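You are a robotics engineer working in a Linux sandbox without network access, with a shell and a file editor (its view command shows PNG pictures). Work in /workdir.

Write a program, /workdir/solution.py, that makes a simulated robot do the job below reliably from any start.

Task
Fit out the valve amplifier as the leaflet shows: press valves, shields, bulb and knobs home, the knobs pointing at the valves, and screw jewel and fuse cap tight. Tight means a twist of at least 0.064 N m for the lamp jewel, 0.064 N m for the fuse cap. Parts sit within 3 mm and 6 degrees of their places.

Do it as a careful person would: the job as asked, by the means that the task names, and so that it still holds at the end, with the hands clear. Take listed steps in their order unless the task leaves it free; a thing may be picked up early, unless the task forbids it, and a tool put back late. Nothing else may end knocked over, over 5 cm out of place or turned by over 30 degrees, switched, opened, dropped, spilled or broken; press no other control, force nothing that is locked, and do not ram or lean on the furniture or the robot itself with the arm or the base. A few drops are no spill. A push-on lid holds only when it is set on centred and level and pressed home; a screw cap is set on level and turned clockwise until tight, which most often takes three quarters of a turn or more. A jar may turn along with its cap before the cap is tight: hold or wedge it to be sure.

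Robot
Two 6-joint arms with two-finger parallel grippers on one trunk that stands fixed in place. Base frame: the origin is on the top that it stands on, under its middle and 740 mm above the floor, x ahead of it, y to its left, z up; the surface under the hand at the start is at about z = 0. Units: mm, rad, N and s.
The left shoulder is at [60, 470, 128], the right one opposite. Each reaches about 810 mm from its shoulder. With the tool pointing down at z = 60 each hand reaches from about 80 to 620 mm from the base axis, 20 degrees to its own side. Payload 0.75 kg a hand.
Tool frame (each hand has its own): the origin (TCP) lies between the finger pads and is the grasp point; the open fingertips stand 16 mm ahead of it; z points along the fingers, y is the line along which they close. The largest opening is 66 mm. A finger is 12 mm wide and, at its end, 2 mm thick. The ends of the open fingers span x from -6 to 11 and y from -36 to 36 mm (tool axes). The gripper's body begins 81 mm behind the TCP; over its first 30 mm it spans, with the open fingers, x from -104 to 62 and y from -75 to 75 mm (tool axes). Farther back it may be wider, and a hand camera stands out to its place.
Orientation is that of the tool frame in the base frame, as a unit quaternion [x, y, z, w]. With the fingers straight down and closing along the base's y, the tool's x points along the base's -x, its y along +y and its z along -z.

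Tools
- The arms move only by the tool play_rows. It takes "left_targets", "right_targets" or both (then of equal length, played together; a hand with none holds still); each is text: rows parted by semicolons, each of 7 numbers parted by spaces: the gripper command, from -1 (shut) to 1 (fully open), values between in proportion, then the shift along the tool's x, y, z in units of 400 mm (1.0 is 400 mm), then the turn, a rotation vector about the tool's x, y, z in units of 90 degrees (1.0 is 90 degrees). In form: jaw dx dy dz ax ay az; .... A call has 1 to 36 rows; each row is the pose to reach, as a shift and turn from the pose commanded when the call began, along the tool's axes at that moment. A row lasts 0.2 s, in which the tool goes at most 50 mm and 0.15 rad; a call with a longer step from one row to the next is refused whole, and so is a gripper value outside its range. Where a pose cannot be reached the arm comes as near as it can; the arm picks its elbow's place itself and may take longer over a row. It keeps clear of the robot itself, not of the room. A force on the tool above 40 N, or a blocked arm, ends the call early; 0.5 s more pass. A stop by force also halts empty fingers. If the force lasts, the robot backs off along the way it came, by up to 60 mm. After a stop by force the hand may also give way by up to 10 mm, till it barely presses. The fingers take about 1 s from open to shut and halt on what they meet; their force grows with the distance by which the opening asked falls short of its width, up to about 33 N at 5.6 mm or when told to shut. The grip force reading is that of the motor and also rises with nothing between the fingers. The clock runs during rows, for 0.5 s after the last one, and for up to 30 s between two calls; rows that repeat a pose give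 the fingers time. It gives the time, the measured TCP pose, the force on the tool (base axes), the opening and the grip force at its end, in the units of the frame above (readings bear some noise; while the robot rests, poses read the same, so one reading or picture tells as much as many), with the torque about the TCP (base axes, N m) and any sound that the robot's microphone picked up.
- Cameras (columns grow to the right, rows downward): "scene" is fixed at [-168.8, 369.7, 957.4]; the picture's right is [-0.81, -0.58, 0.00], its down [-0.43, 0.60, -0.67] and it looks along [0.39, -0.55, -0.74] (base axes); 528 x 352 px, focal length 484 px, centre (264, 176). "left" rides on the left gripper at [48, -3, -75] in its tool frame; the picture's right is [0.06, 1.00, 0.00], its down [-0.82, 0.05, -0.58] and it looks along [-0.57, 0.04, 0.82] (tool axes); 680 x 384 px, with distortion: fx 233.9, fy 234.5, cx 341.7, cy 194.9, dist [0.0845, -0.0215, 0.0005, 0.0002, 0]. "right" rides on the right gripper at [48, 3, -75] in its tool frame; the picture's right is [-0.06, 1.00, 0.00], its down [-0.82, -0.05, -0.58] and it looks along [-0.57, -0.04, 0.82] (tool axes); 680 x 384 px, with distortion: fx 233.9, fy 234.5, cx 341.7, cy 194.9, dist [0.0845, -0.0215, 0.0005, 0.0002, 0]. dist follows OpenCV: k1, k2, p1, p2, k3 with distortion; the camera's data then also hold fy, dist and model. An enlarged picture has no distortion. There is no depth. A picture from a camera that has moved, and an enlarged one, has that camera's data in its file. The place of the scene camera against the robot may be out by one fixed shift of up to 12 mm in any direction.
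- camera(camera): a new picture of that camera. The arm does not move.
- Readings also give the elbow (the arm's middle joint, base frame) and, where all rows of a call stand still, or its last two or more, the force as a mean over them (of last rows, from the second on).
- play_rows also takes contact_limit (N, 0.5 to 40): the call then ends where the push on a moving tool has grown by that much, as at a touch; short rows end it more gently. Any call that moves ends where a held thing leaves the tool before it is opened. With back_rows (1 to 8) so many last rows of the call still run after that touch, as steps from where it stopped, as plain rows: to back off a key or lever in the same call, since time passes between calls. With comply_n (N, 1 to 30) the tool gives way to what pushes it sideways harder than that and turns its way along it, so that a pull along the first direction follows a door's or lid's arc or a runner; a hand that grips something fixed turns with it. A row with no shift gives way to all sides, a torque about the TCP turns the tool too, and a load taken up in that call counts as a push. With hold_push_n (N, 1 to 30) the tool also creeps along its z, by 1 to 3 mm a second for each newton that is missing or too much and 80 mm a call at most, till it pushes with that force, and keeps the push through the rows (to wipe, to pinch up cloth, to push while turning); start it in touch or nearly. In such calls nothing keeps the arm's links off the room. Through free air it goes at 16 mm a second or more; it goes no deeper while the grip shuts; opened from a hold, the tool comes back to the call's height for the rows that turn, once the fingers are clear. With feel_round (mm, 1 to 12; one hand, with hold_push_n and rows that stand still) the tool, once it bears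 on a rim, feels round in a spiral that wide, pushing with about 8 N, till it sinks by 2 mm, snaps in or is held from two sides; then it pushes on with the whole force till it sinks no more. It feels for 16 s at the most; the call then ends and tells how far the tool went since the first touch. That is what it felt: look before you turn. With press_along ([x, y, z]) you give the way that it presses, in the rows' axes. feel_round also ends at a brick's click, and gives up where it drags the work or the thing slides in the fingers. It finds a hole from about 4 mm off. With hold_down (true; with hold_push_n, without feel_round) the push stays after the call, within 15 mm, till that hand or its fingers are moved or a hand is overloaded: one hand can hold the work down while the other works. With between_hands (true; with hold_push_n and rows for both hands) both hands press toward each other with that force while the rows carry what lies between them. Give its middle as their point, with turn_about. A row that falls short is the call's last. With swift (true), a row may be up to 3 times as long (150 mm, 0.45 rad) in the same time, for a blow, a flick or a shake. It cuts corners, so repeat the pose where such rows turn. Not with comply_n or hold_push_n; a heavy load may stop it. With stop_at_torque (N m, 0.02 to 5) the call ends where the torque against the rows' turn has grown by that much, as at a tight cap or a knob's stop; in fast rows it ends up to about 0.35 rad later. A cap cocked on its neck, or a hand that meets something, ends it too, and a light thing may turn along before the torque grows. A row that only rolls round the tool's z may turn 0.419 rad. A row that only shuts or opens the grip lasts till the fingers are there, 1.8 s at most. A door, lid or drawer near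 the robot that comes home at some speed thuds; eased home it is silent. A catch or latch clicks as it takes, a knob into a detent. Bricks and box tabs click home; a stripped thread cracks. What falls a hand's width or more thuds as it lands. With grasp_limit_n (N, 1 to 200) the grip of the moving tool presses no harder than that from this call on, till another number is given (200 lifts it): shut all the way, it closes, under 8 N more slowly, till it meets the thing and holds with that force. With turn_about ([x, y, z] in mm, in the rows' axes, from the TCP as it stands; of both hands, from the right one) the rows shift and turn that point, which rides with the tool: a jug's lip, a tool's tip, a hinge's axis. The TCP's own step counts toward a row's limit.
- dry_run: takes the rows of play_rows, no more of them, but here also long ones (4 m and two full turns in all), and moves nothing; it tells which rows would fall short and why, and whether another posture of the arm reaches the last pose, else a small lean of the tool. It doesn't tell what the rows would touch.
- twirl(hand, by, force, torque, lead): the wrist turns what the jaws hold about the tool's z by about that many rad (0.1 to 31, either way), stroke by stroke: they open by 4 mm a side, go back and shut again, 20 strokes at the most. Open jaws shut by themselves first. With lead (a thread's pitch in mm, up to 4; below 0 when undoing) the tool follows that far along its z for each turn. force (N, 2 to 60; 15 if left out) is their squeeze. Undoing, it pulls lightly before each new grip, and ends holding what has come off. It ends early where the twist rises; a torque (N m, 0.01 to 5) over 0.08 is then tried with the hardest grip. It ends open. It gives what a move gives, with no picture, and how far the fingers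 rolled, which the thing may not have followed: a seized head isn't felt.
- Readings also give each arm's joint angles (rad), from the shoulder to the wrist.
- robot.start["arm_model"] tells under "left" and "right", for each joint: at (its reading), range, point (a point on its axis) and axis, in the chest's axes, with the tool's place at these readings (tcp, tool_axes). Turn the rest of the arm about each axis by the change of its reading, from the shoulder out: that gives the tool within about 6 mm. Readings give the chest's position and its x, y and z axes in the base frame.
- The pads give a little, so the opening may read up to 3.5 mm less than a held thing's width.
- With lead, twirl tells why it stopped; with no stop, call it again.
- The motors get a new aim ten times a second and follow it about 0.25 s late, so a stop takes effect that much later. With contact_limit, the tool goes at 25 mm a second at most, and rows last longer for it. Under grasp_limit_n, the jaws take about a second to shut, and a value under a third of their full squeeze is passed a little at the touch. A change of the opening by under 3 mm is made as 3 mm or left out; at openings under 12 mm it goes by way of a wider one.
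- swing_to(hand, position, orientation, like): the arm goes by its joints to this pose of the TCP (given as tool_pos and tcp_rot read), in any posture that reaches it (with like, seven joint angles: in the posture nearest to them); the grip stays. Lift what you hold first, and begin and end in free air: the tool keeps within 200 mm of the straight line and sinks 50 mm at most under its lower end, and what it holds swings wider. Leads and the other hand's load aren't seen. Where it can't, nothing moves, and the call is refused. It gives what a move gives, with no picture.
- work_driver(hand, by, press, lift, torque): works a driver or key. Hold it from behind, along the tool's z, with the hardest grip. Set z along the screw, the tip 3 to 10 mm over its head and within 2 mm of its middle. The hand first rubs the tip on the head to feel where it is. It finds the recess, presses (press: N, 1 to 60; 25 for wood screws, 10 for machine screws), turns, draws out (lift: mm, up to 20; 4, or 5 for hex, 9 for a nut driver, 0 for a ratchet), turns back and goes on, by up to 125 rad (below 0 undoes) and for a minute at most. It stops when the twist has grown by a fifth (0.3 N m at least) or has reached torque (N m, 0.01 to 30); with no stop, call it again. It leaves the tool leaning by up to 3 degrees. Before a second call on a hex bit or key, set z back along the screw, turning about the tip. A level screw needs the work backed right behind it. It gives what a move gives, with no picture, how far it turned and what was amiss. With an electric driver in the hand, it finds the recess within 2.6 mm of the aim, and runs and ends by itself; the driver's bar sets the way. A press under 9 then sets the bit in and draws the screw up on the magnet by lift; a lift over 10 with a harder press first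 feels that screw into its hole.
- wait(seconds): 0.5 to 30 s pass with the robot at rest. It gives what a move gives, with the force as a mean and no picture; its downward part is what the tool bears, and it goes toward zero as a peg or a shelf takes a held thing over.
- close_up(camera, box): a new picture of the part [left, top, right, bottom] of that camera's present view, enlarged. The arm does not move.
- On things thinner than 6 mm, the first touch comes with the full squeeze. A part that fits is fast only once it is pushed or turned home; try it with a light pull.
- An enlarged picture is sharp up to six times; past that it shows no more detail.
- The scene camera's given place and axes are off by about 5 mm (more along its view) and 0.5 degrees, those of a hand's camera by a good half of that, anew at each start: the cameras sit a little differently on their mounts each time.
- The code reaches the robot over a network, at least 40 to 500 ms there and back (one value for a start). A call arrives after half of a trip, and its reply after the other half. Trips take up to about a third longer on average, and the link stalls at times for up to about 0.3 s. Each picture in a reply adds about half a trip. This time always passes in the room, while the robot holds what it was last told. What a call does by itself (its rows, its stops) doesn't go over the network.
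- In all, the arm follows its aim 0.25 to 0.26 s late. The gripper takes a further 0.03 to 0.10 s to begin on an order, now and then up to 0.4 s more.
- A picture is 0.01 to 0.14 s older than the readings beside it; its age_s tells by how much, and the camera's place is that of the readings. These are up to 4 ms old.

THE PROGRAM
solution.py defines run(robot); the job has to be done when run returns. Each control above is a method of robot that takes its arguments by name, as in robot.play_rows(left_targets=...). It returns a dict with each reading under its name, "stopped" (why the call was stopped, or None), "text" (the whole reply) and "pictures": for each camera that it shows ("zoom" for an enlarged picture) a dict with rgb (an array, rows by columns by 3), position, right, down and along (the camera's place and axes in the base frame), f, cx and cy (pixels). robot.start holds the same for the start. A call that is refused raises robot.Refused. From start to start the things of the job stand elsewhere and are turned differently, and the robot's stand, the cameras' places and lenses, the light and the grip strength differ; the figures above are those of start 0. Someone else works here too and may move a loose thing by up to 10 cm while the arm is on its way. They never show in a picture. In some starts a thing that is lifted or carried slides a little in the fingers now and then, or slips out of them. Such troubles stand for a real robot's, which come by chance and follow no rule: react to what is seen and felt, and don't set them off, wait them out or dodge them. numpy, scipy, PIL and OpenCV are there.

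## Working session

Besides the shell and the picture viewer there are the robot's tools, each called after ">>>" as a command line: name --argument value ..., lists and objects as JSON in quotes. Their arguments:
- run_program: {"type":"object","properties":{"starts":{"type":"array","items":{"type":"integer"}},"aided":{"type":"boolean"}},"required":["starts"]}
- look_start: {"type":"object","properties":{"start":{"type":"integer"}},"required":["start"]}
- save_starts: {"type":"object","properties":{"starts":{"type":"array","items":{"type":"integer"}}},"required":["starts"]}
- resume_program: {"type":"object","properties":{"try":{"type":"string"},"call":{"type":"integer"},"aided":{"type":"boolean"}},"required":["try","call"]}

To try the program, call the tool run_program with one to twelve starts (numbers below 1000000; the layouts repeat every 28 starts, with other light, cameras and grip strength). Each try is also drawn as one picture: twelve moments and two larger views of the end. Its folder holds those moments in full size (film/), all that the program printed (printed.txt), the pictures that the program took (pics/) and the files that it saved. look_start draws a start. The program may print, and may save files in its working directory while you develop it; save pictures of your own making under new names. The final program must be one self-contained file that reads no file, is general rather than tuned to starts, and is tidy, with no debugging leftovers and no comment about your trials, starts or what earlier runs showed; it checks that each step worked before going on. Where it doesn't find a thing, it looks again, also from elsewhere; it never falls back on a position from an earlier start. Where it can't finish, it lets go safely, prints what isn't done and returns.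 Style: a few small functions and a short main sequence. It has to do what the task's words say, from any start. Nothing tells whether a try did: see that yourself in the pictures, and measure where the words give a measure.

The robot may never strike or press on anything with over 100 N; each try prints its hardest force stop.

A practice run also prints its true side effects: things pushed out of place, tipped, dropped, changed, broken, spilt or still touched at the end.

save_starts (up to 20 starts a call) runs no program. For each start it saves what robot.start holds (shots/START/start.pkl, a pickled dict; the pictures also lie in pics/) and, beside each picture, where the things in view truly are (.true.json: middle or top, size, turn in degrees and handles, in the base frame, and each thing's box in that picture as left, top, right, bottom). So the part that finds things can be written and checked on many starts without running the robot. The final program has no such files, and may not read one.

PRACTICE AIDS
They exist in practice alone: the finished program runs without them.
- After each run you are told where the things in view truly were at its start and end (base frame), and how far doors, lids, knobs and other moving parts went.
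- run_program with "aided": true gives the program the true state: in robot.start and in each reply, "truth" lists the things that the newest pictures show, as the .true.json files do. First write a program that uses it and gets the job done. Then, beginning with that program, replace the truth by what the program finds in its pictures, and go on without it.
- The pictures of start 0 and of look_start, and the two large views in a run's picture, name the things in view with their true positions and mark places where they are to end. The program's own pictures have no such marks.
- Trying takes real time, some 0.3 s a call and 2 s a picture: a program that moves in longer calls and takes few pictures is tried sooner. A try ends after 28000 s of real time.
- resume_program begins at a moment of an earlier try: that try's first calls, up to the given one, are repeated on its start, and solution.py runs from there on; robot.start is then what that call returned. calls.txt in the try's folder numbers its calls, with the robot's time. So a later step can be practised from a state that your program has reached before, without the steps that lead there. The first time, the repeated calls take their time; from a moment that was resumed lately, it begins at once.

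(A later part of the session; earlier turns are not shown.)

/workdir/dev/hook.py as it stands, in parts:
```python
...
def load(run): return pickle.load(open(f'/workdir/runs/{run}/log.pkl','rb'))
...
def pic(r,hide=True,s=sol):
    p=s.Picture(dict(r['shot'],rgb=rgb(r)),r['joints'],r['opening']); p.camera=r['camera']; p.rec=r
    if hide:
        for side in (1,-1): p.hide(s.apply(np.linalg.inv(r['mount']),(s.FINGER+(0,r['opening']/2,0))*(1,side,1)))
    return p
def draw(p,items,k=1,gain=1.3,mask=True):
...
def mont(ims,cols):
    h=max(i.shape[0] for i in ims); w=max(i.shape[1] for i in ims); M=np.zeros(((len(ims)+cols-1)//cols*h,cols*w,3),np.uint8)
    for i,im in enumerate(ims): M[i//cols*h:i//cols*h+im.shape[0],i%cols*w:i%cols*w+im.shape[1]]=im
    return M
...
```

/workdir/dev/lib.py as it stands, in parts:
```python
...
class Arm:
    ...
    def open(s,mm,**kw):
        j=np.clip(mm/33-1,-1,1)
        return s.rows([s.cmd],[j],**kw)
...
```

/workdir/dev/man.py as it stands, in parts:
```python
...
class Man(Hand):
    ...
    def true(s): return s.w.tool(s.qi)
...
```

```bash
cd /workdir; cat src/c_vision.py src/d_arm.py
```

```text
# ---------------------------------------------------------------- seeing

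def tone(colours):
    """Colours in a space where brightness counts for less than hue."""
    logs = np.log(colours + 10)
    return logs - 0.7 * logs.mean(-1, keepdims=True)


class Picture:
    """A picture from the hand camera. Points are given to it in the camera's frame."""

    def __init__(self, shot, joints, opening):
        self.colours = cv2.GaussianBlur(shot["rgb"].astype(np.float32), (0, 0), 0.7)
        self.focal = np.array([shot["f"], shot.get("fy", shot["f"])])
        self.centre = np.array([shot["cx"], shot["cy"]]) - 0.5
        self.distortion = shot.get("dist", (0, 0))[:2]
        self.joints, self.opening = joints, opening
        self.camera = np.eye(4)

    def project(self, points):
        flat = points[..., :2] / np.maximum(points[..., 2:], 1)
        squared = np.minimum(flat[..., :1] ** 2 + flat[..., 1:] ** 2, 2.8)
        bend = 1 + self.distortion[0] * squared + self.distortion[1] * squared ** 2
        return flat * bend * self.focal + self.centre

    def sample(self, pixels):
        """Colours at a 2-D array of pixels; NaN where nothing can be seen."""
        return cv2.remap(self.colours, pixels.astype(np.float32), None, cv2.INTER_LINEAR, borderValue=[np.nan] * 3)

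    def hide(self, points):
        hull = cv2.convexHull(self.project(points).astype(np.int32))
        cv2.fillConvexPoly(self.colours, hull, [np.nan] * 3)

    def trace(self, edges, pose):
        """The pixels of the edges of a thing at this pose, and their outward normals."""
        pixels = self.project(apply(pose, edges[:, :3]))
        along = self.project(apply(pose, edges[:, :3] + 0.05 * edges[:, 3:6])) - pixels
        return pixels, np.c_[-along[:, 1], along[:, 0]] / (norm(along, axis=1)[:, None] + 1e-12)

    def steps(self, edges, pose, reach, least):
        """The strongest colour step within reach pixels across each edge point, where there is one."""
        pixels, normals = self.trace(edges, pose)
        offsets = np.arange(-reach - 1.5, reach + 1.51, 0.5)
        across = pixels[:, None] + offsets[:, None] * normals[:, None]
        along = (normals[:, ::-1] * (1, -1))[:, None]
        colours = sum(self.sample(across + k * along) for k in (-1.2, 0, 1.2)) / 3
        profile = np.einsum("nsc,nc->ns", colours, edges[:, 6:])
        drop = profile[:, :-4] - profile[:, 4:]
        best = np.clip(np.nan_to_num(drop).argmax(1), 1, drop.shape[1] - 2)
        before, peak, after = (drop[np.arange(len(best)), best + k] for k in (-1, 0, 1))
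        fraction = np.clip(0.5 * (before - after) / np.minimum(before - 2 * peak + after, -1e-6), -1, 1)
        found = (peak > least) & (peak >= before) & (peak >= after)
        spots = pixels + (offsets[best + 2] + fraction / 2)[:, None] * normals
        return edges[found, :3], spots[found], normals[found]

    def outline(self, kind, pose, count):
        """The visible outline of a part at this pose, as an edge list with colours for weights."""
        edges, covers = [], []
        for points, colour in kind.solids:
            pixels = self.project(apply(pose, points)).astype(np.float32)
            hull = cv2.convexHull(pixels, clockwise=True, returnPoints=False)[:, 0]
            if colour is not None:
                ring = np.r_[hull, hull[0]]
                run = np.r_[0, np.cumsum(norm(np.diff(pixels[ring], axis=0), axis=1))]
                at = (np.arange(count) + 0.5) / count * run[-1]
                side = np.searchsorted(run, at) - 1
                way = points[ring[side + 1]] - points[ring[side]]
                places = points[ring[side]] + way * ((at - run[side]) / np.diff(run)[side])[:, None]
                seen = [all(cv2.pointPolygonTest(cover, tuple(pixel), True) < -1 for cover in covers)
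                        for pixel in self.project(apply(pose, places))]
                edges.append(np.c_[places, way / norm(way, axis=1)[:, None], np.tile(colour, (count, 1))][seen])
            covers.append(pixels[hull])
        return np.concatenate(edges)

    def likeness(self, kind, pose, shifts=((0, 0, 0),), slack=0.0):
        """How well (up to 1) a part shows at each shift along its own axes, give or take slack mm."""
        pose = inv(self.camera) @ pose
        edges = self.outline(kind, pose, 32)
        gap = max(1.5, slack * self.focal[0] / max(pose[2, 3], 1)) * self.trace(edges, pose)[1]
        pixels = self.project(apply(pose, edges[:, :3]) + (shifts @ pose[:3, :3].T)[:, None])
        wanted = tone(edges[:, 6:]).astype(np.float32)
        inside, outside = (norm(tone(self.sample(pixels + side * gap)) - wanted, axis=2) for side in (-1, 1))
        return np.nan_to_num(np.clip((outside - inside) / (0.05 + inside / 2), -1, 1)).mean(1)

    def contrasts(self, kind, pose):
        """The outline of a part, weighted by how its colours differ from what lies around it."""
        edges = self.outline(kind, pose, 64)
        pixels, normals = self.trace(edges, pose)
        around = self.sample((pixels + 1.5 * self.focal[0] / pose[2, 3] * normals)[None])[0]
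        edges[:, 6:] = (edges[:, 6:] - around) / (norm(edges[:, 6:] - around, axis=1)[:, None] + 1)
        return edges


def fit(views, place, spread, reaches, least=8):
    """Finds the parameters for which a thing at place(parameters) lies on the edges in the pictures.

    views are pairs of a picture and a function that gives the edge list for a pose; spread is the
    parameters' prior spread about zero. Returns them, their covariance and how many points agree.
    """
    spread = np.array(spread, float)
    values = np.zeros(len(spread))
    for reach in reaches:
        poses = [place(values + change) for change in np.r_[[0 * spread], np.diag(1e-3 * spread)]]
        errors = []
        for picture, shape in views:
            points, spots, normals = picture.steps(shape(poses[0]), poses[0], reach, least)
            errors.append([((picture.project(apply(pose, points)) - spots) * normals).sum(1) for pose in poses])
        errors = np.concatenate(errors, axis=1)
        error, slope = errors[0], (errors[1:] - errors[0]).T / 1e-3
        step, scale = np.zeros(len(spread)), max(reach / 3, 0.4)
        for soft in (1.5, 1.5, 1, 1, 1, 1):
            weight = 1 / (1 + ((error + slope @ step) / (scale * soft)) ** 2) ** 2 / (2 * scale) ** 2
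            normal = slope.T @ (weight[:, None] * slope) + np.eye(len(spread))
            step = -np.linalg.solve(normal, slope.T @ (weight * error) + values / spread)
        values = values + step * spread
    return values, inv(normal) * np.outer(spread, spread), np.sum(np.abs(error + slope @ step) < 0.7)


def grid(*spans):
    """All combinations of the values from -extent to extent, for each (extent, step)."""
    axes = [step * np.arange(-round(extent / step), round(extent / step) + 1) for extent, step in spans]
    return np.stack(np.meshgrid(*axes, indexing="ij"), -1).reshape(-1, len(axes))


def search(picture, kind, pose, shifts, turns, slack):
    """The best match among these shifts and turns from the pose: (likeness, pose)."""
    turns = turns if kind.pointed else [0]
    scores = np.array([picture.likeness(kind, pose @ upright((0, 0, 0), turn), shifts, slack) for turn in turns])
    turn, shift = np.unravel_index(scores.argmax(), scores.shape)
    return scores.max(), pose @ upright((0, 0, 0), turns[turn]) @ pose_of(shift=shifts[shift])


def refine(picture, kind, pose, spread, lean=1e-4):
    """Fits a part from near this pose: (likeness, pose). It may shift by about spread mm along its axes and lean."""
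    middle = pose_of(shift=(0, 0, kind.grasp))

    def moved(values):
        return pose @ middle @ pose_of((0, values[3], values[4] * kind.pointed), values[:3]) @ inv(middle)

    to_camera = inv(picture.camera)
    pixel = picture.focal[0] / (to_camera @ pose @ middle)[2, 3]
    reaches = np.maximum(pixel * np.array([1.5, 1, 0.6, 0.4, 0.3]), 1.2)
    views = [(picture, lambda seen: picture.contrasts(kind, seen))]
    best = moved(fit(views, lambda values: to_camera @ moved(values), (*spread, lean, 0.2), reaches)[0])
    return picture.likeness(kind, best, slack=0.4)[0], best


def sightings(picture, kind, foot):
    """Parts of this kind anywhere on the table in view, the likeliest first: (likeness, pose)."""
    cells = grid((330, 30), (420, 30), (0, 1)) + (-45, 0, TABLE + foot)
    pixels = picture.project(apply(inv(picture.camera), cells))
    in_view = (np.abs(pixels - (340, 192)) < (360, 212)).all(1)
    on_chassis = (np.abs(cells[:, :2]) < (70, 145)).all(1)
    shifts = grid((15, 2), (15, 2), (0, 1))
    rough = [search(picture, kind, upright(cell), shifts, range(0, 360, 30), 1.5) for cell in cells[in_view & ~on_chassis]]
    found = []
    for _, pose in sorted(rough, key=lambda match: -match[0])[:4 * len(kind.places) + 4]:
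        pose = search(picture, kind, pose, grid((10, 1), (10, 1), (0, 1)), range(-30, 211, 15), 0.7)[1]
        found.append(refine(picture, kind, pose, (2, 2, 0.5)))
    kept = []
    for likeness, pose in sorted(found, key=lambda match: -match[0]):
        if all(norm(pose[:2, 3] - other[:2, 3]) > 20 for _, other in kept):
            kept.append((likeness, pose))
    return kept


def red_panel(picture):
    """The rough pose of the chassis, from its red panel seen in plan."""
    plan = grid((300, 2), (400, 2), (0, 1)) + (380, -220, -TABLE)
    pixels = picture.project(apply(inv(picture.camera), plan)).reshape(301, 401, 2)
    red, green, blue = picture.sample(pixels).transpose(2, 0, 1)
    mask = ((red > 1.45 * green + 3) & (green < 1.3 * blue + 3)).astype(np.float32)
    matches = []
    for yaw in range(-40, 41, 2):
        local = apply(upright((0, 0, 0), -yaw), grid((170, 2), (170, 2), (0, 1)))
        beyond = (np.abs(local[:, :2]) - (25, 152)).max(1).reshape(171, 171)
        panel, border = beyond < 0, (beyond > 0) & (beyond < 14)
        score = cv2.filter2D(mask, -1, panel / panel.sum() - border / border.sum(), borderType=cv2.BORDER_CONSTANT)
        matches.append((score.max(), upright(plan[score.argmax()], yaw) @ pose_of(shift=(54, 0, 0))))
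    return max(matches, key=lambda match: match[0])


# ---------------------------------------------------------------- the arm

JOINTS = [0, 1, 3, 4, 5, 6]                        # the readings that belong to real joints
STIFFNESS = np.array([70, 270, 270, 55, 120, 20])  # N m a radian
PADS = np.array([3.0, 0, 12])
FINGER = np.array([(-1.2, -0.3, 16), (7.8, -0.3, 16), (-1.2, 3.5, 16), (8.3, 3.5, 16),
                   (-26, 6.7, -50), (18.2, 6.7, -34), (19, 25, -34), (-26, 30, -50)])
TOOL = pose_of(shift=(0, -0.3, -1.2))


class Kinematics:
    def __init__(self, start):
        model = start["arm_model"]["right"]
        chest = pose_from_axes(start["chest axes"], start["chest position"])
        axes = np.array(model["axis"])[JOINTS] @ chest[:3, :3].T
        self.axes = axes / norm(axes, axis=1)[:, None]
        self.points = apply(chest, np.array(model["point"])[JOINTS])
        self.at, self.limits = np.array(model["at"])[JOINTS], np.array(model["range"])[JOINTS]
        self.tool = chest @ pose_from_axes(model["tool_axes"], model["tcp"])

    def forward(self, joints):
        """The tool's pose and Jacobian."""
        pose, axes, points = np.eye(4), [], []
        for axis, point, angle in zip(self.axes, self.points, joints - self.at):
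            axes.append(pose[:3, :3] @ axis)
            points.append(apply(pose, point))
            pose = pose @ pose_of(axis * angle, point) @ pose_of(shift=-point)
        pose = pose @ self.tool
        return pose, np.r_[np.cross(axes, pose[:3, 3] - points).T, np.transpose(axes)]

    def inverse(self, goal, joints):
        """The joint angles near these that put the tool at the goal."""
        for _ in range(60):
            pose, jacobian = self.forward(joints)
            error = np.r_[goal[:3, 3] - pose[:3, 3], 200 * turn_of(goal @ inv(pose))]
            if norm(error) < 0.01:
                break
            jacobian[3:] *= 200
            step = np.linalg.solve(jacobian.T @ jacobian + 25 * np.eye(6), jacobian.T @ error)
            joints = np.clip(joints + step * min(1, 0.4 / np.abs(step).max()), *self.limits.T)
        return joints


class Arm:
    """The right arm, moved by where it truly is rather than by where it reads."""

    def __init__(self, robot):
        self.robot, self.kinematics = robot, Kinematics(robot.start)
        self.chassis = np.eye(4)       # the chassis frame in the base frame
        self.offsets = np.zeros(6)     # true joint angles less their readings
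        self.tip, self.jaw = PADS, 1.0
        self.sense = np.zeros(6)       # the way that each joint turned last
        self.read(robot.start)
        self.forget_goal()
        self.lens = robot.start["pictures"]["right"]
        self.read_mount = self.mount = inv(self.reading) @ self.camera_reading(self.lens)

    @staticmethod
    def camera_reading(shot):
        return pose_from_axes([shot["right"], shot["down"], shot["along"]], shot["position"])

    def read(self, reply):
        self.reading = pose_of(Rotation.from_quat(reply["right_tcp_rot"]).as_rotvec(), reply["right_tool_pos"])
        self.joints = self.kinematics.inverse(self.reading, np.array(reply["right_joint angles"])[JOINTS])
        self.opening, self.stopped = reply["right_opening"], reply.get("stopped")
        self.force, self.twist = reply["right_contact_force"][2], reply["right_torque"][2]

    def forget_goal(self):
        self.command, self.goal, self.trim, self.push = self.reading, self.stance(), np.zeros(3), 0

    def tool(self, joints):
        """The tool's true pose at these joint readings."""
        return inv(self.chassis) @ self.kinematics.forward(joints + self.offsets)[0] @ TOOL

    def stance(self):
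        tool = self.tool(self.joints)
        yaw = self.unwound(heading(tool[:3, 1]) - 90, tool[:3, 3])
        return np.r_[apply(tool, self.tip), yaw, np.degrees(np.arctan2(-tool[2, 0], -tool[2, 2]))]

    def shoulder(self):
        return apply(inv(self.chassis), self.kinematics.points[1])

    def unwound(self, yaw, position):
        """The same yaw within half a turn of the way that the arm points at this position."""
        way = heading(position[:3] - self.shoulder())
        return way + wrap(yaw - way)

    def work_at(self, tip):
        """Makes this point of the tool frame the one that stances refer to."""
        self.goal = np.r_[apply(tool_pose(self.goal, self.tip), tip), self.goal[3:]]
        self.tip = np.array(tip, float)

    def play(self, poses, **options):
        """Plays tool poses, as they read, and returns the robot's words."""
        words = ""
        for first in range(0, len(poses), 36):
            batch = poses[first:first + 36]
            steps = [inv(self.command) @ pose for pose in batch]
            rows = [np.r_[self.jaw, step[:3, 3] / 400, turn_of(step) / (np.pi / 2)] for step in steps]
            text = ";".join(" ".join(f"{value:.5f}" for value in row) for row in rows)
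            reply = self.robot.play_rows(right_targets=text, **options)
            self.read(reply)
            self.command, words = batch[-1], words + reply["text"]
            if self.stopped:
                self.forget_goal()
                break
        return words

    def grip(self, opening):
        self.jaw = np.clip(opening / 33 - 1, -1, 1)
        self.play([self.command])

    def aim(self, joints, push):
        """The pose to command so that the soft joints come to these readings and push down."""
        tool, jacobian = self.kinematics.forward(joints)
        lag_forward = np.array([-1, 2.5, 0, -1.5, -3, -2]) / 1000
        lag_back = np.array([1, -0.088 * jacobian[2, 1] - 8.6, 18, 1.5, 3, 2]) / 1000
        lag = (lag_forward + lag_back) / 2 + self.sense * (lag_forward - lag_back) / 2
        lever = (jacobian[2] + np.cross(jacobian[3:].T, tool[:3, :3] @ self.tip)[:, 2]) / 1000
        return self.kinematics.forward(joints - lag - lever * push / STIFFNESS)[0]

    def move(self, goal, step=30, push=0, rest=0, **options):
        """Goes straight to a stance in rows of step mm, to end pushing down with push newtons."""
        def joints_for(stance, near):
            pose = self.chassis @ tool_pose(stance, self.tip) @ inv(TOOL)
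            return self.kinematics.inverse(pose, near + self.offsets) - self.offsets

        goal = np.array(goal, float)
        way = goal - self.goal
        count = int(np.ceil(max(norm(way[:3]) / step, norm(way[3:]) / 6, abs(push - self.push) / 5, 1)))
        joints, poses = joints_for(self.goal, self.joints), [self.command]
        for share in np.arange(1, count + 1) / count:
            joints, before = joints_for(self.goal + share * way, joints), joints
            self.sense = np.clip(self.sense + (joints - before) / 0.001, -1, 1)
            trim = pose_of(shift=self.chassis[:3, :3] @ self.trim)
            poses += rows_between(poses[-1], trim @ self.aim(joints, self.push + share * (push - self.push)))
        self.goal, self.push = goal, push
        return self.play(poses[1:] + poses[-1:] * rest, **options)

    def travel(self, goal):
        """Rises clear of everything and goes over a stance."""
        self.trim = np.zeros(3)
        if self.goal[2] < CLEAR - 5:
            self.move(raised(self.goal, CLEAR - self.goal[2]))
        self.move(raised(np.array(goal, float), max(0, CLEAR - goal[2])))

    def lower(self, goal, *heights):
        """Comes down through these heights over a stance, trimming away the error at each."""
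        for height in heights:
            self.move(raised(goal, height), step=15)
            self.trim = self.trim + (raised(goal, height) - self.stance())[:3] * (0.7, 0.7, 0.5)

    def look(self, box=None):
        """A picture of the whole view or of a box in it, with the fingers left in."""
        if box is None:
            shot = self.robot.camera(camera="right")["pictures"]["right"]
        else:
            shot = self.robot.close_up(camera="right", box=[int(edge) for edge in box])["pictures"]["zoom"]
        joints = self.kinematics.inverse(self.camera_reading(shot) @ inv(self.read_mount), self.joints)
        picture = Picture(shot, joints, self.opening)
        picture.camera = self.tool(joints) @ self.mount
        return picture

    def look_past_fingers(self, box):
        picture = self.look(box)
        for side in (1, -1):
            picture.hide(apply(inv(self.mount), (FINGER + (0, self.opening / 2, 0)) * (1, side, 1)))
        return picture

    def look_at(self, kind, pose, margin):
        """An enlarged picture of a part at this pose and of margin mm around it."""
        corners = grid(*[(kind.radius + margin,) * 2] * 2, (kind.height / 2,) * 2) + (0, 0, kind.height / 2)
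        corners = apply(inv(self.tool(self.joints) @ self.mount) @ pose, corners)
        pixels = Picture(self.lens, self.joints, self.opening).project(corners)
        half = np.array([680, 384]) * np.clip(np.max(np.ptp(pixels, axis=0) / (1360, 768)), 0.1, 0.5)
        middle = np.clip((pixels.min(0) + pixels.max(0)) / 2, half, (680, 384) - half)
        return self.look_past_fingers(np.r_[middle - half, middle + half])


CLEAR = 124  # the height at which the hand and what it holds pass over everything


def rows_between(start, end):
    """Poses from start to end, no farther apart than a row can go."""
    turn, shift = turn_of(end @ inv(start)), end[:3, 3] - start[:3, 3]
    count = int(max(norm(shift) / 46, norm(turn) / 0.14)) + 1
    return [pose_of(turn * share, start[:3, 3] + shift * share) @ pose_of(turn_of(start))
            for share in np.arange(1, count + 1) / count]
```

```bash
cd /workdir; cat src/e_cal.py src/f_plan.py; cat dev/hook.py dev/t_plan.py solution.py dev/build.py
```

```text
# ---------------------------------------------------------------- calibration

def find_mount(arm):
    """Finds where the camera sits on the hand, from the dark fingers against the wall."""
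    arm.move((266, -527, 287, -50, 35), rest=1)
    views = []
    for opening in (66, 22, 44):
        arm.grip(opening)
        views.append((arm.look(), lambda _, edges=finger_edges(arm.opening): edges))
    arm.grip(66)

    def mount(values):
        return pose_of(values[:3], arm.read_mount[:3, 3] + values[3:]) @ pose_of(turn_of(arm.read_mount))

    values, _, agree = fit(views, lambda values: inv(mount(values)), [0.006] * 3 + [5] * 3, (30, 25, 20, 12, 6, 3, 2, 1.2), 15)
    if agree < 120:
        raise Trouble("the fingers were not found in the hand camera")
    arm.mount = mount(values)


def find_chassis(arm):
    """Finds the chassis roughly and returns the picture that showed it."""
    for x, y in ((330, -240), (260, -200), (380, -300)):
        arm.move((x, y, 314, 0, 0), rest=1)
        picture = arm.look()
        score, chassis = red_panel(picture)
        if score > 0.3:
            arm.chassis = chassis
            arm.forget_goal()
            return picture
    raise Trouble("the chassis was not found")


def calibrate(arm):
    """Finds the chassis and the joints' offsets together, from views of the chassis from all round."""
    find_mount(arm)
    picture = find_chassis(arm)
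    chassis, mount, edges, sights = arm.chassis, arm.mount, chassis_edges(), []
    spread = np.array([0.1, 20, 20, 10, 0.002, 0.01, 0.01, 0.05, 0.03, 0.05] + [0.003] * 3 + [0.3] * 3)
    pivot = pose_of(shift=(0, 0, 100))

    def misfit(scaled):
        values = scaled * spread
        arm.chassis = chassis @ pose_of((0, 0, values[0]), values[1:4])
        arm.offsets, arm.mount = values[4:10], mount @ pose_of(values[10:13], values[13:])
        errors = [(weight, inv(arm.tool(joints) @ arm.mount @ pivot) @ seen) for joints, seen, weight in sights]
        return np.concatenate([scaled] + [weight @ np.r_[turn_of(error), error[:3, 3]] for weight, error in errors])

    scaled = np.zeros(len(spread))
    for stance in (None, (-25, -70, 134, -45, 0), (-142, -60, 116, 0, 30), (-77, -34, 115, 60, 25),
                   (-20, 30, 134, 80, 0), (-30, 70, 94, 10, 0), (-30, -60, 94, 0, 0)):
        if stance:
            arm.move(stance, rest=1)
            picture = arm.look()
        expected = inv(arm.tool(picture.joints) @ arm.mount @ pivot)

        def place(values):
            return pivot @ pose_of(values[:3], values[3:]) @ expected

        doubt = [0.06] * 3 + [9] * 3 if len(sights) < 4 else [0.02] * 3 + [3] * 3
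        reaches = (14, 10, 7, 5, 3, 2, 1.5, 1.2)[bool(sights):]
        values, covariance, agree = fit([(picture, lambda _: edges)], place, doubt, reaches)
        if agree >= 60:
            weight = np.linalg.cholesky(inv(2 * covariance + np.diag([0.0008] * 3 + [0.15] * 3) ** 2)).T
            sights.append((picture.joints, inv(place(values)) @ pivot, weight))
            scaled = least_squares(misfit, scaled, loss="soft_l1", f_scale=2, max_nfev=8).x
            misfit(scaled)
            arm.goal = arm.stance()
    if len(sights) < 5:
        raise Trouble("the chassis was not seen well enough to work on it")


# ---------------------------------------------------------------- room for the hand

class Bench:
    """Where the parts are: (kind, pose) for the loose ones and for those that are fitted."""

    def __init__(self):
        self.loose, self.fitted = [], []

    def obstacles(self, but):
        """Rounded boxes (x, y, half length, half width, rounding, top) for all that is not at but."""
        boxes = [(0, 0, 80, 153, 2, 0), (57, 0, 24, 148, 2, 55)]
        for kind, pose in self.loose + self.fitted:
            if norm(pose[:2, 3] - but[:2]) > 10:
                boxes.append((*pose[:2, 3], 0, 0, kind.radius, pose[2, 3] + kind.height))
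        # The leaflet leans back behind the chassis, but not where a part stands.
        right = max([-330] + [pose[1, 3] + 50 for _, pose in self.loose if pose[0, 3] > 110 and pose[1, 3] < 0])
        for x in range(115, 260, 15):
            boxes.append((x + 100, (330 + right) / 2, 98, (330 - right) / 2, 2, TABLE + 1.8 * (x - 100)))
        return np.array(boxes)


def hand_points(opening):
    """Points on the fingers, their rail, the camera and the motor block, in the tool frame."""
    points = [grid((22, 22), (79, 8), (0, 1)) + (0, 0, -73), grid((11, 11), (18, 9), (0, 1)) + (53, 0, -73),
              grid((27, 9), (32, 8), (0, 1)) + (-88, 0, -97)]
    for back in range(0, 90, 8):
        outside, half = min(2 + 0.42 * back, 26), min(4.5 + 0.38 * back, 29)
        section = grid((half, half / 2), (outside / 2, outside / 2), (0, 1)) + (3 - 0.05 * back, (opening + outside) / 2, 16 - back)
        points += [section, section * (1, -1, 1)]
    return np.concatenate(points)


def clearance(arm, stance, hand, obstacles):
    """The hand's gap to the obstacles at a stance, or less where the arm is near its limits."""
    tool = tool_pose(stance, PADS)
    points = apply(tool, hand)[:, None]
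    beside = norm(np.maximum(np.abs(points[..., :2] - obstacles[:, :2]) - obstacles[:, 2:4], 0), axis=2) - obstacles[:, 4]
    over = points[..., 2] - obstacles[:, 5]
    gap = np.where(over > 0, np.hypot(np.maximum(beside, 0), over), beside).min()
    wrist = apply(tool, (0, 0, -200)) - arm.shoulder()
    lifted = wrist + (0, 0, 110)
    return min(gap, 593 - norm(lifted), norm(wrist[:2]) - 120, 165 - abs(wrap(stance[3] - heading(wrist))))


def stances(arm, bench, kind, foot, yaws, pitch):
    """(clearance, stance) for gripping a part that has its foot here, for each yaw."""
    hand, obstacles = hand_points(kind.width + 14), bench.obstacles(foot)
    options = [np.r_[foot + (0, 0, kind.grasp), arm.unwound(yaw, foot), pitch] for yaw in yaws]
    return [(clearance(arm, stance, hand, obstacles), stance) for stance in options]


def plan(arm, bench, kind, pose, place):
    """The stances in which to take a part and to fit it, with the same lean: the roomiest and plainest."""
    def merit(option):
        gap, stance = option
        return min(gap, 9) - abs(stance[3] - heading(stance[:3] - arm.shoulder())) / 50 - stance[4] / 20

    all_round, pointer = range(0, 360, 10), heading(pose[:3, 0])
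    choices = [([pointer], [0]), ([pointer + 180], [180])] if kind.pointed else [(all_round, all_round)]
    pairs = []
    for pitch in (0, 10, 20, 30, 40):
        for taking, fitting in choices:
            pairs.append((max(stances(arm, bench, kind, pose[:3, 3], taking, pitch), key=merit),
                          max(stances(arm, bench, kind, np.r_[place, kind.home], fitting, pitch), key=merit)))
    take, put = max(pairs, key=lambda pair: merit(pair[0]) + merit(pair[1]))
    if min(take[0], put[0]) < 0:
        raise Trouble("there is no room for the hand")
    return take[1], put[1]


def sweep(arm, bench, kind, place, pitch):
    """The widest free stroke for screwing at a place: its first and last yaw."""
    ahead = heading(np.r_[place, 0] - arm.shoulder())
    yaws = ahead + np.arange(-120, 121, 5)
    free = [gap > 3 for gap, _ in stances(arm, bench, kind, np.r_[place, kind.home], yaws, pitch)]
    spans = [(last - first, yaws[last], yaws[first]) for last in range(len(yaws)) for first in range(last)
             if all(free[first:last + 1])]
    if not spans:
        raise Trouble("there is no room to turn it")
    return max(spans)[1:]


"""dev only: logs pictures and state"""
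import sys,pickle,time,os,numpy as np,cv2
sys.path.insert(0,'/workdir/dev')
import sol
np.set_printoptions(precision=2,suppress=True,linewidth=170)
LOG=[]; S=dict(n=0,tag='',truth={},time=0)
class Proxy:
    def __init__(s,r): s.r=r; s.start=r.start; s.Refused=r.Refused; s.last=r.start
    def __getattr__(s,name):
        def f(**k):
            r=getattr(s.r,name)(**k); S['n']+=1
            if name in('camera','close_up'): S['shot']=list(r['pictures'].values())[0]; S['truthnow']=r.get('truth')
            else:
                s.last=r; S['time']=r['time_s']
                for l in r['text'].split('\n'):
                    if l.startswith('heard') or 'heard:' in l: print('   ',S['n'],l[:150])
                if r.get('stopped'): print('    STOP',S['n'],r['stopped'][:170])
            return r
        return f
_look=sol.Arm.look
def look(a,box=None):
    p=_look(a,box); sh=dict(S['shot']); sh['jpg']=cv2.imencode('.png',sh.pop('rgb'))[1]
    p.rec=dict(shot=sh,joints=p.joints,opening=p.opening,camera=p.camera,mount=a.mount,chassis=a.chassis,tag=S['tag'],truth=S['truthnow'],n=S['n'],box=box,marks=[],goal=a.goal.copy())
    LOG.append(p.rec); return p
sol.Arm.look=look
def save(): pickle.dump(LOG,open('log.pkl','wb'))
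def load(run): return pickle.load(open(f'/workdir/runs/{run}/log.pkl','rb'))
def rgb(r): return cv2.imdecode(r['shot']['jpg'],1)
def pic(r,hide=True,s=sol):
    p=s.Picture(dict(r['shot'],rgb=rgb(r)),r['joints'],r['opening']); p.camera=r['camera']; p.rec=r
    if hide:
        for side in (1,-1): p.hide(s.apply(np.linalg.inv(r['mount']),(s.FINGER+(0,r['opening']/2,0))*(1,side,1)))
    return p
def draw(p,items,k=1,gain=1.3,mask=True):
    im=np.clip(rgb(p.rec)[...,::-1]*gain,0,255).astype(np.uint8)
    if mask: im[np.isnan(p.colours[...,0])]+=np.array([40,0,40],np.uint8)
    im=cv2.resize(im,None,fx=k,fy=k,interpolation=cv2.INTER_CUBIC)
    for kind,pose,txt in items:
        P=np.linalg.inv(p.camera)@pose; uv=(p.trace(p.outline(kind,P,40),P)[0]+.5)*k-.5
        for u,v in uv:
            if abs(u)<1e4 and abs(v)<1e4: cv2.circle(im,(int(u*8+.5),int(v*8+.5)),6,(0,255,0),-1,cv2.LINE_AA,3)
        if txt: cv2.putText(im,txt,(int(np.clip(uv[:,0].max(),0,im.shape[1]-110)),int(np.clip(uv[:,1].mean(),12,im.shape[0]-3))),0,.45,(0,255,255),1)
    return im
def mont(ims,cols):
    h=max(i.shape[0] for i in ims); w=max(i.shape[1] for i in ims); M=np.zeros(((len(ims)+cols-1)//cols*h,cols*w,3),np.uint8)
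    for i,im in enumerate(ims): M[i//cols*h:i//cols*h+im.shape[0],i%cols*w:i%cols*w+im.shape[1]]=im
    return M
KIND={k.name:k for k in sol.KINDS}
TRUE={'small valve':'small valve','valve shield':'shield','power valve':'power valve','rectifier valve':'rectifier','pilot bulb':'bulb','lamp jewel':'jewel','glass fuse':'fuse','fuse cap':'fuse cap','pointer knob':'knob'}
from hook import *
from sol import *
import json,glob
class R: pass
for s in range(20):
    st=pickle.load(open(f'/workdir/shots/{s}/start.pkl','rb')); r=R(); r.start=st; a=Arm(r); a.chassis=upright((378,-210,51.5))
    Tt={}
    for f in glob.glob(f'/workdir/shots/{s}/pics/*.true.json'):
        for t in json.load(open(f))['things']:
            if t['name'] in TRUE: Tt[tuple(t['centre'])]=t
    for d in glob.glob(f'/workdir/runs/024_start{s}'):
        for rr in load(os.path.basename(d)):
            for t in rr['truth'] or []:
                if t['name'] in TRUE: Tt[tuple(t['centre'])]=t
    b=Bench()
    for t in Tt.values():
        k=KIND[TRUE[t['name']]]; P=inv(a.chassis)@upright(t['centre'],t['yaw']+90); P[2,3]=TABLE+k.foot; b.loose.append((k,P))
    out=str(s)
    for k in KINDS:
        out+=' |'+k.name[:2]
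        for place in k.places:
            c=[x for x in b.loose if x[0] is k]
            if c:
                x=max(c,key=lambda x:norm(x[1][:3,3]-a.shoulder()))
                try:
                    t,p=plan(a,b,k,x[1],place); g=[stances(a,b,k,u[:3]-(0,0,k.grasp),[u[3]],u[4])[0][0] for u in (t,p)]
                    if min(g)<7 or s==0 or t[4]>30: out+=' p%d %d(%d)>%d(%d)'%(t[4],t[3],g[0],p[3],g[1])
                    if k.fixing=='screw' and (s==0 or t[4]): out+=' sweep %d %d'%sweep(a,b,k,place,t[4])
                except Trouble as e: out+=' NONE'
                b.loose=[y for y in b.loose if y is not x]
            b.fitted.append((k,upright((*place,k.home))))
    print(out,flush=True)
import sys; sys.path.insert(0,'/workdir/dev')
from hook import *
from sol import *
def run(robot):
    try:
        t=time.time(); a=Arm(Proxy(robot)); calibrate(a)
        print('dq',np.degrees(a.offsets),'W',a.chassis[:3,3],heading(a.chassis[:3,0]).round(2),'M',a.mount[:3,3],round(time.time()-t))
        for l in (OVER_BOARD,OVER_KNOBS,OVER_TRAY):
            S['tag']='lookout'; a.travel(l); a.move(l,rest=1); a.look((170,0,510,192))
    finally: save()
import glob
def build():
    s=''.join(open(f).read() for f in sorted(glob.glob('/workdir/src/[a-z]_*.py'))).rstrip()+'\n'
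    open('/workdir/dev/sol.py','w').write(s); return s
if __name__=='__main__': print(build().count('\n'),'lines')
```

View /workdir/start0/pics/000_scene.png

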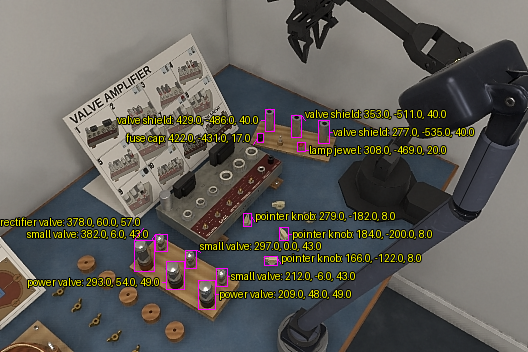

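```bash
cd /workdir; python - <<'E'
import json
d=json.load(open('shots/0/pics/000_scene.true.json'))
for t in d['things']: print({k:v for k,v in t.items() if k!='box'})
E
ls runs | tail -40; ls view | tail -50
```

```text
{'name': 'glass fuse', 'centre': [365.0, -450.0, 24.0], 'size': [6.0, 6.0, 32.0], 'yaw': -72.0, 'tilt': 0, 'foot_top_z': [8.0, 40.0]}
{'name': 'small valve', 'centre': [212.0, -6.0, 43.0], 'size': [21.0, 20.0, 59.0], 'yaw': -86.0, 'tilt': 0, 'foot_top_z': [13.0, 72.0]}
{'name': 'valve shield', 'centre': [277.0, -535.0, 40.0], 'size': [24.0, 26.0, 63.0], 'yaw': -72.0, 'tilt': 0, 'foot_top_z': [8.0, 71.0]}
{'name': 'small valve', 'centre': [297.0, 0.0, 43.0], 'size': [21.0, 20.0, 59.0], 'yaw': -86.0, 'tilt': 0, 'foot_top_z': [13.0, 72.0]}
{'name': 'valve shield', 'centre': [353.0, -511.0, 40.0], 'size': [24.0, 26.0, 63.0], 'yaw': -72.0, 'tilt': 0, 'foot_top_z': [8.0, 71.0]}
{'name': 'small valve', 'centre': [382.0, 6.0, 43.0], 'size': [21.0, 20.0, 59.0], 'yaw': -86.0, 'tilt': 0, 'foot_top_z': [13.0, 72.0]}
{'name': 'valve shield', 'centre': [429.0, -486.0, 40.0], 'size': [24.0, 26.0, 63.0], 'yaw': -72.0, 'tilt': 0, 'foot_top_z': [8.0, 71.0]}
{'name': 'power valve', 'centre': [209.0, 48.0, 49.0], 'size': [32.0, 31.0, 85.0], 'yaw': -86.0, 'tilt': 0, 'foot_top_z': [6.0, 92.0]}
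{'name': 'power valve', 'centre': [293.0, 54.0, 49.0], 'size': [32.0, 31.0, 85.0], 'yaw': -86.0, 'tilt': 0, 'foot_top_z': [6.0, 92.0]}
{'name': 'rectifier valve', 'centre': [378.0, 60.0, 57.0], 'size': [37.0, 37.0, 101.0], 'yaw': -86.0, 'tilt': 0, 'foot_top_z': [6.0, 107.0]}
{'name': 'pilot bulb', 'centre': [251.0, -487.0, 21.0], 'size': [10.0, 10.0, 26.0], 'yaw': -72.0, 'tilt': 0, 'foot_top_z': [8.0, 35.0]}
{'name': 'lamp jewel', 'centre': [308.0, -469.0, 20.0], 'size': [20.0, 21.0, 24.0], 'yaw': -72.0, 'tilt': 0, 'foot_top_z': [8.0, 32.0]}
{'name': 'fuse cap', 'centre': [422.0, -431.0, 17.0], 'size': [19.0, 19.0, 18.0], 'yaw': -72.0, 'tilt': 0, 'foot_top_z': [8.0, 26.0]}
{'name': 'pointer knob', 'centre': [166.0, -122.0, 8.0], 'size': [19.0, 32.0, 16.0], 'yaw': -55.0, 'tilt': 0, 'foot_top_z': [0.0, 16.0]}
{'name': 'pointer knob', 'centre': [279.0, -182.0, 8.0], 'size': [19.0, 32.0, 16.0], 'yaw': -154.0, 'tilt': 0, 'foot_top_z': [0.0, 16.0]}
{'name': 'pointer knob', 'centre': [184.0, -200.0, 8.0], 'size': [19.0, 32.0, 16.0], 'yaw': -115.0, 'tilt': 0, 'foot_top_z': [0.0, 16.0]}
005_start2
005_start3
005_start4
005_start5
005_start6
005_start7
005_start8
005_start9
006_start0
006_start3
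006_start4
006_start9
007_start0
007_start9
008_start0
009_start0
010_start0
011_start0
012_start0
013_start0
014_start0
015_start0
016_start0
017_start0
018_start0
019_start0
020_start0
021_start0
022_start0
023_start0
024_start1
024_start12
024_start13
024_start14
024_start17
024_start2
024_start3
024_start5
024_start7
024_start9
a.png
b.png
c.png
d.png
e.png
f0.png
f1.png
f2.png
m_right_0.png
m_right_1.png
m_scene_0.png
m_scene_1.png
o16.png
o18.png
o29.png
o8.png
```

```bash
cd /workdir; cat > dev/t_v.py <<'E'
from hook import *
ims=[]
for s in (1,3,7):
    L=load(f'024_start{s}')
    for r in L:
        if r['tag']=='lookout': ims.append(draw(pic(r),[],mask=False))
cv2.imwrite('/workdir/view/a.png',cv2.resize(mont(ims,3),None,fx=.8,fy=.8,interpolation=cv2.INTER_AREA))
L=load('024_start1'); print([ (r['tag'],r['n']) for r in L])
cv2.imwrite('/workdir/view/b.png',mont([draw(pic(r),[],mask=False) for r in L[3:9]],2))
E
cd dev; python t_v.py
```

```text
[('', 3), ('', 5), ('', 7), ('', 10), ('', 12), ('', 14), ('', 16), ('', 18), ('', 20), ('', 22), ('lookout', 26), ('lookout', 29), ('lookout', 32)]
```

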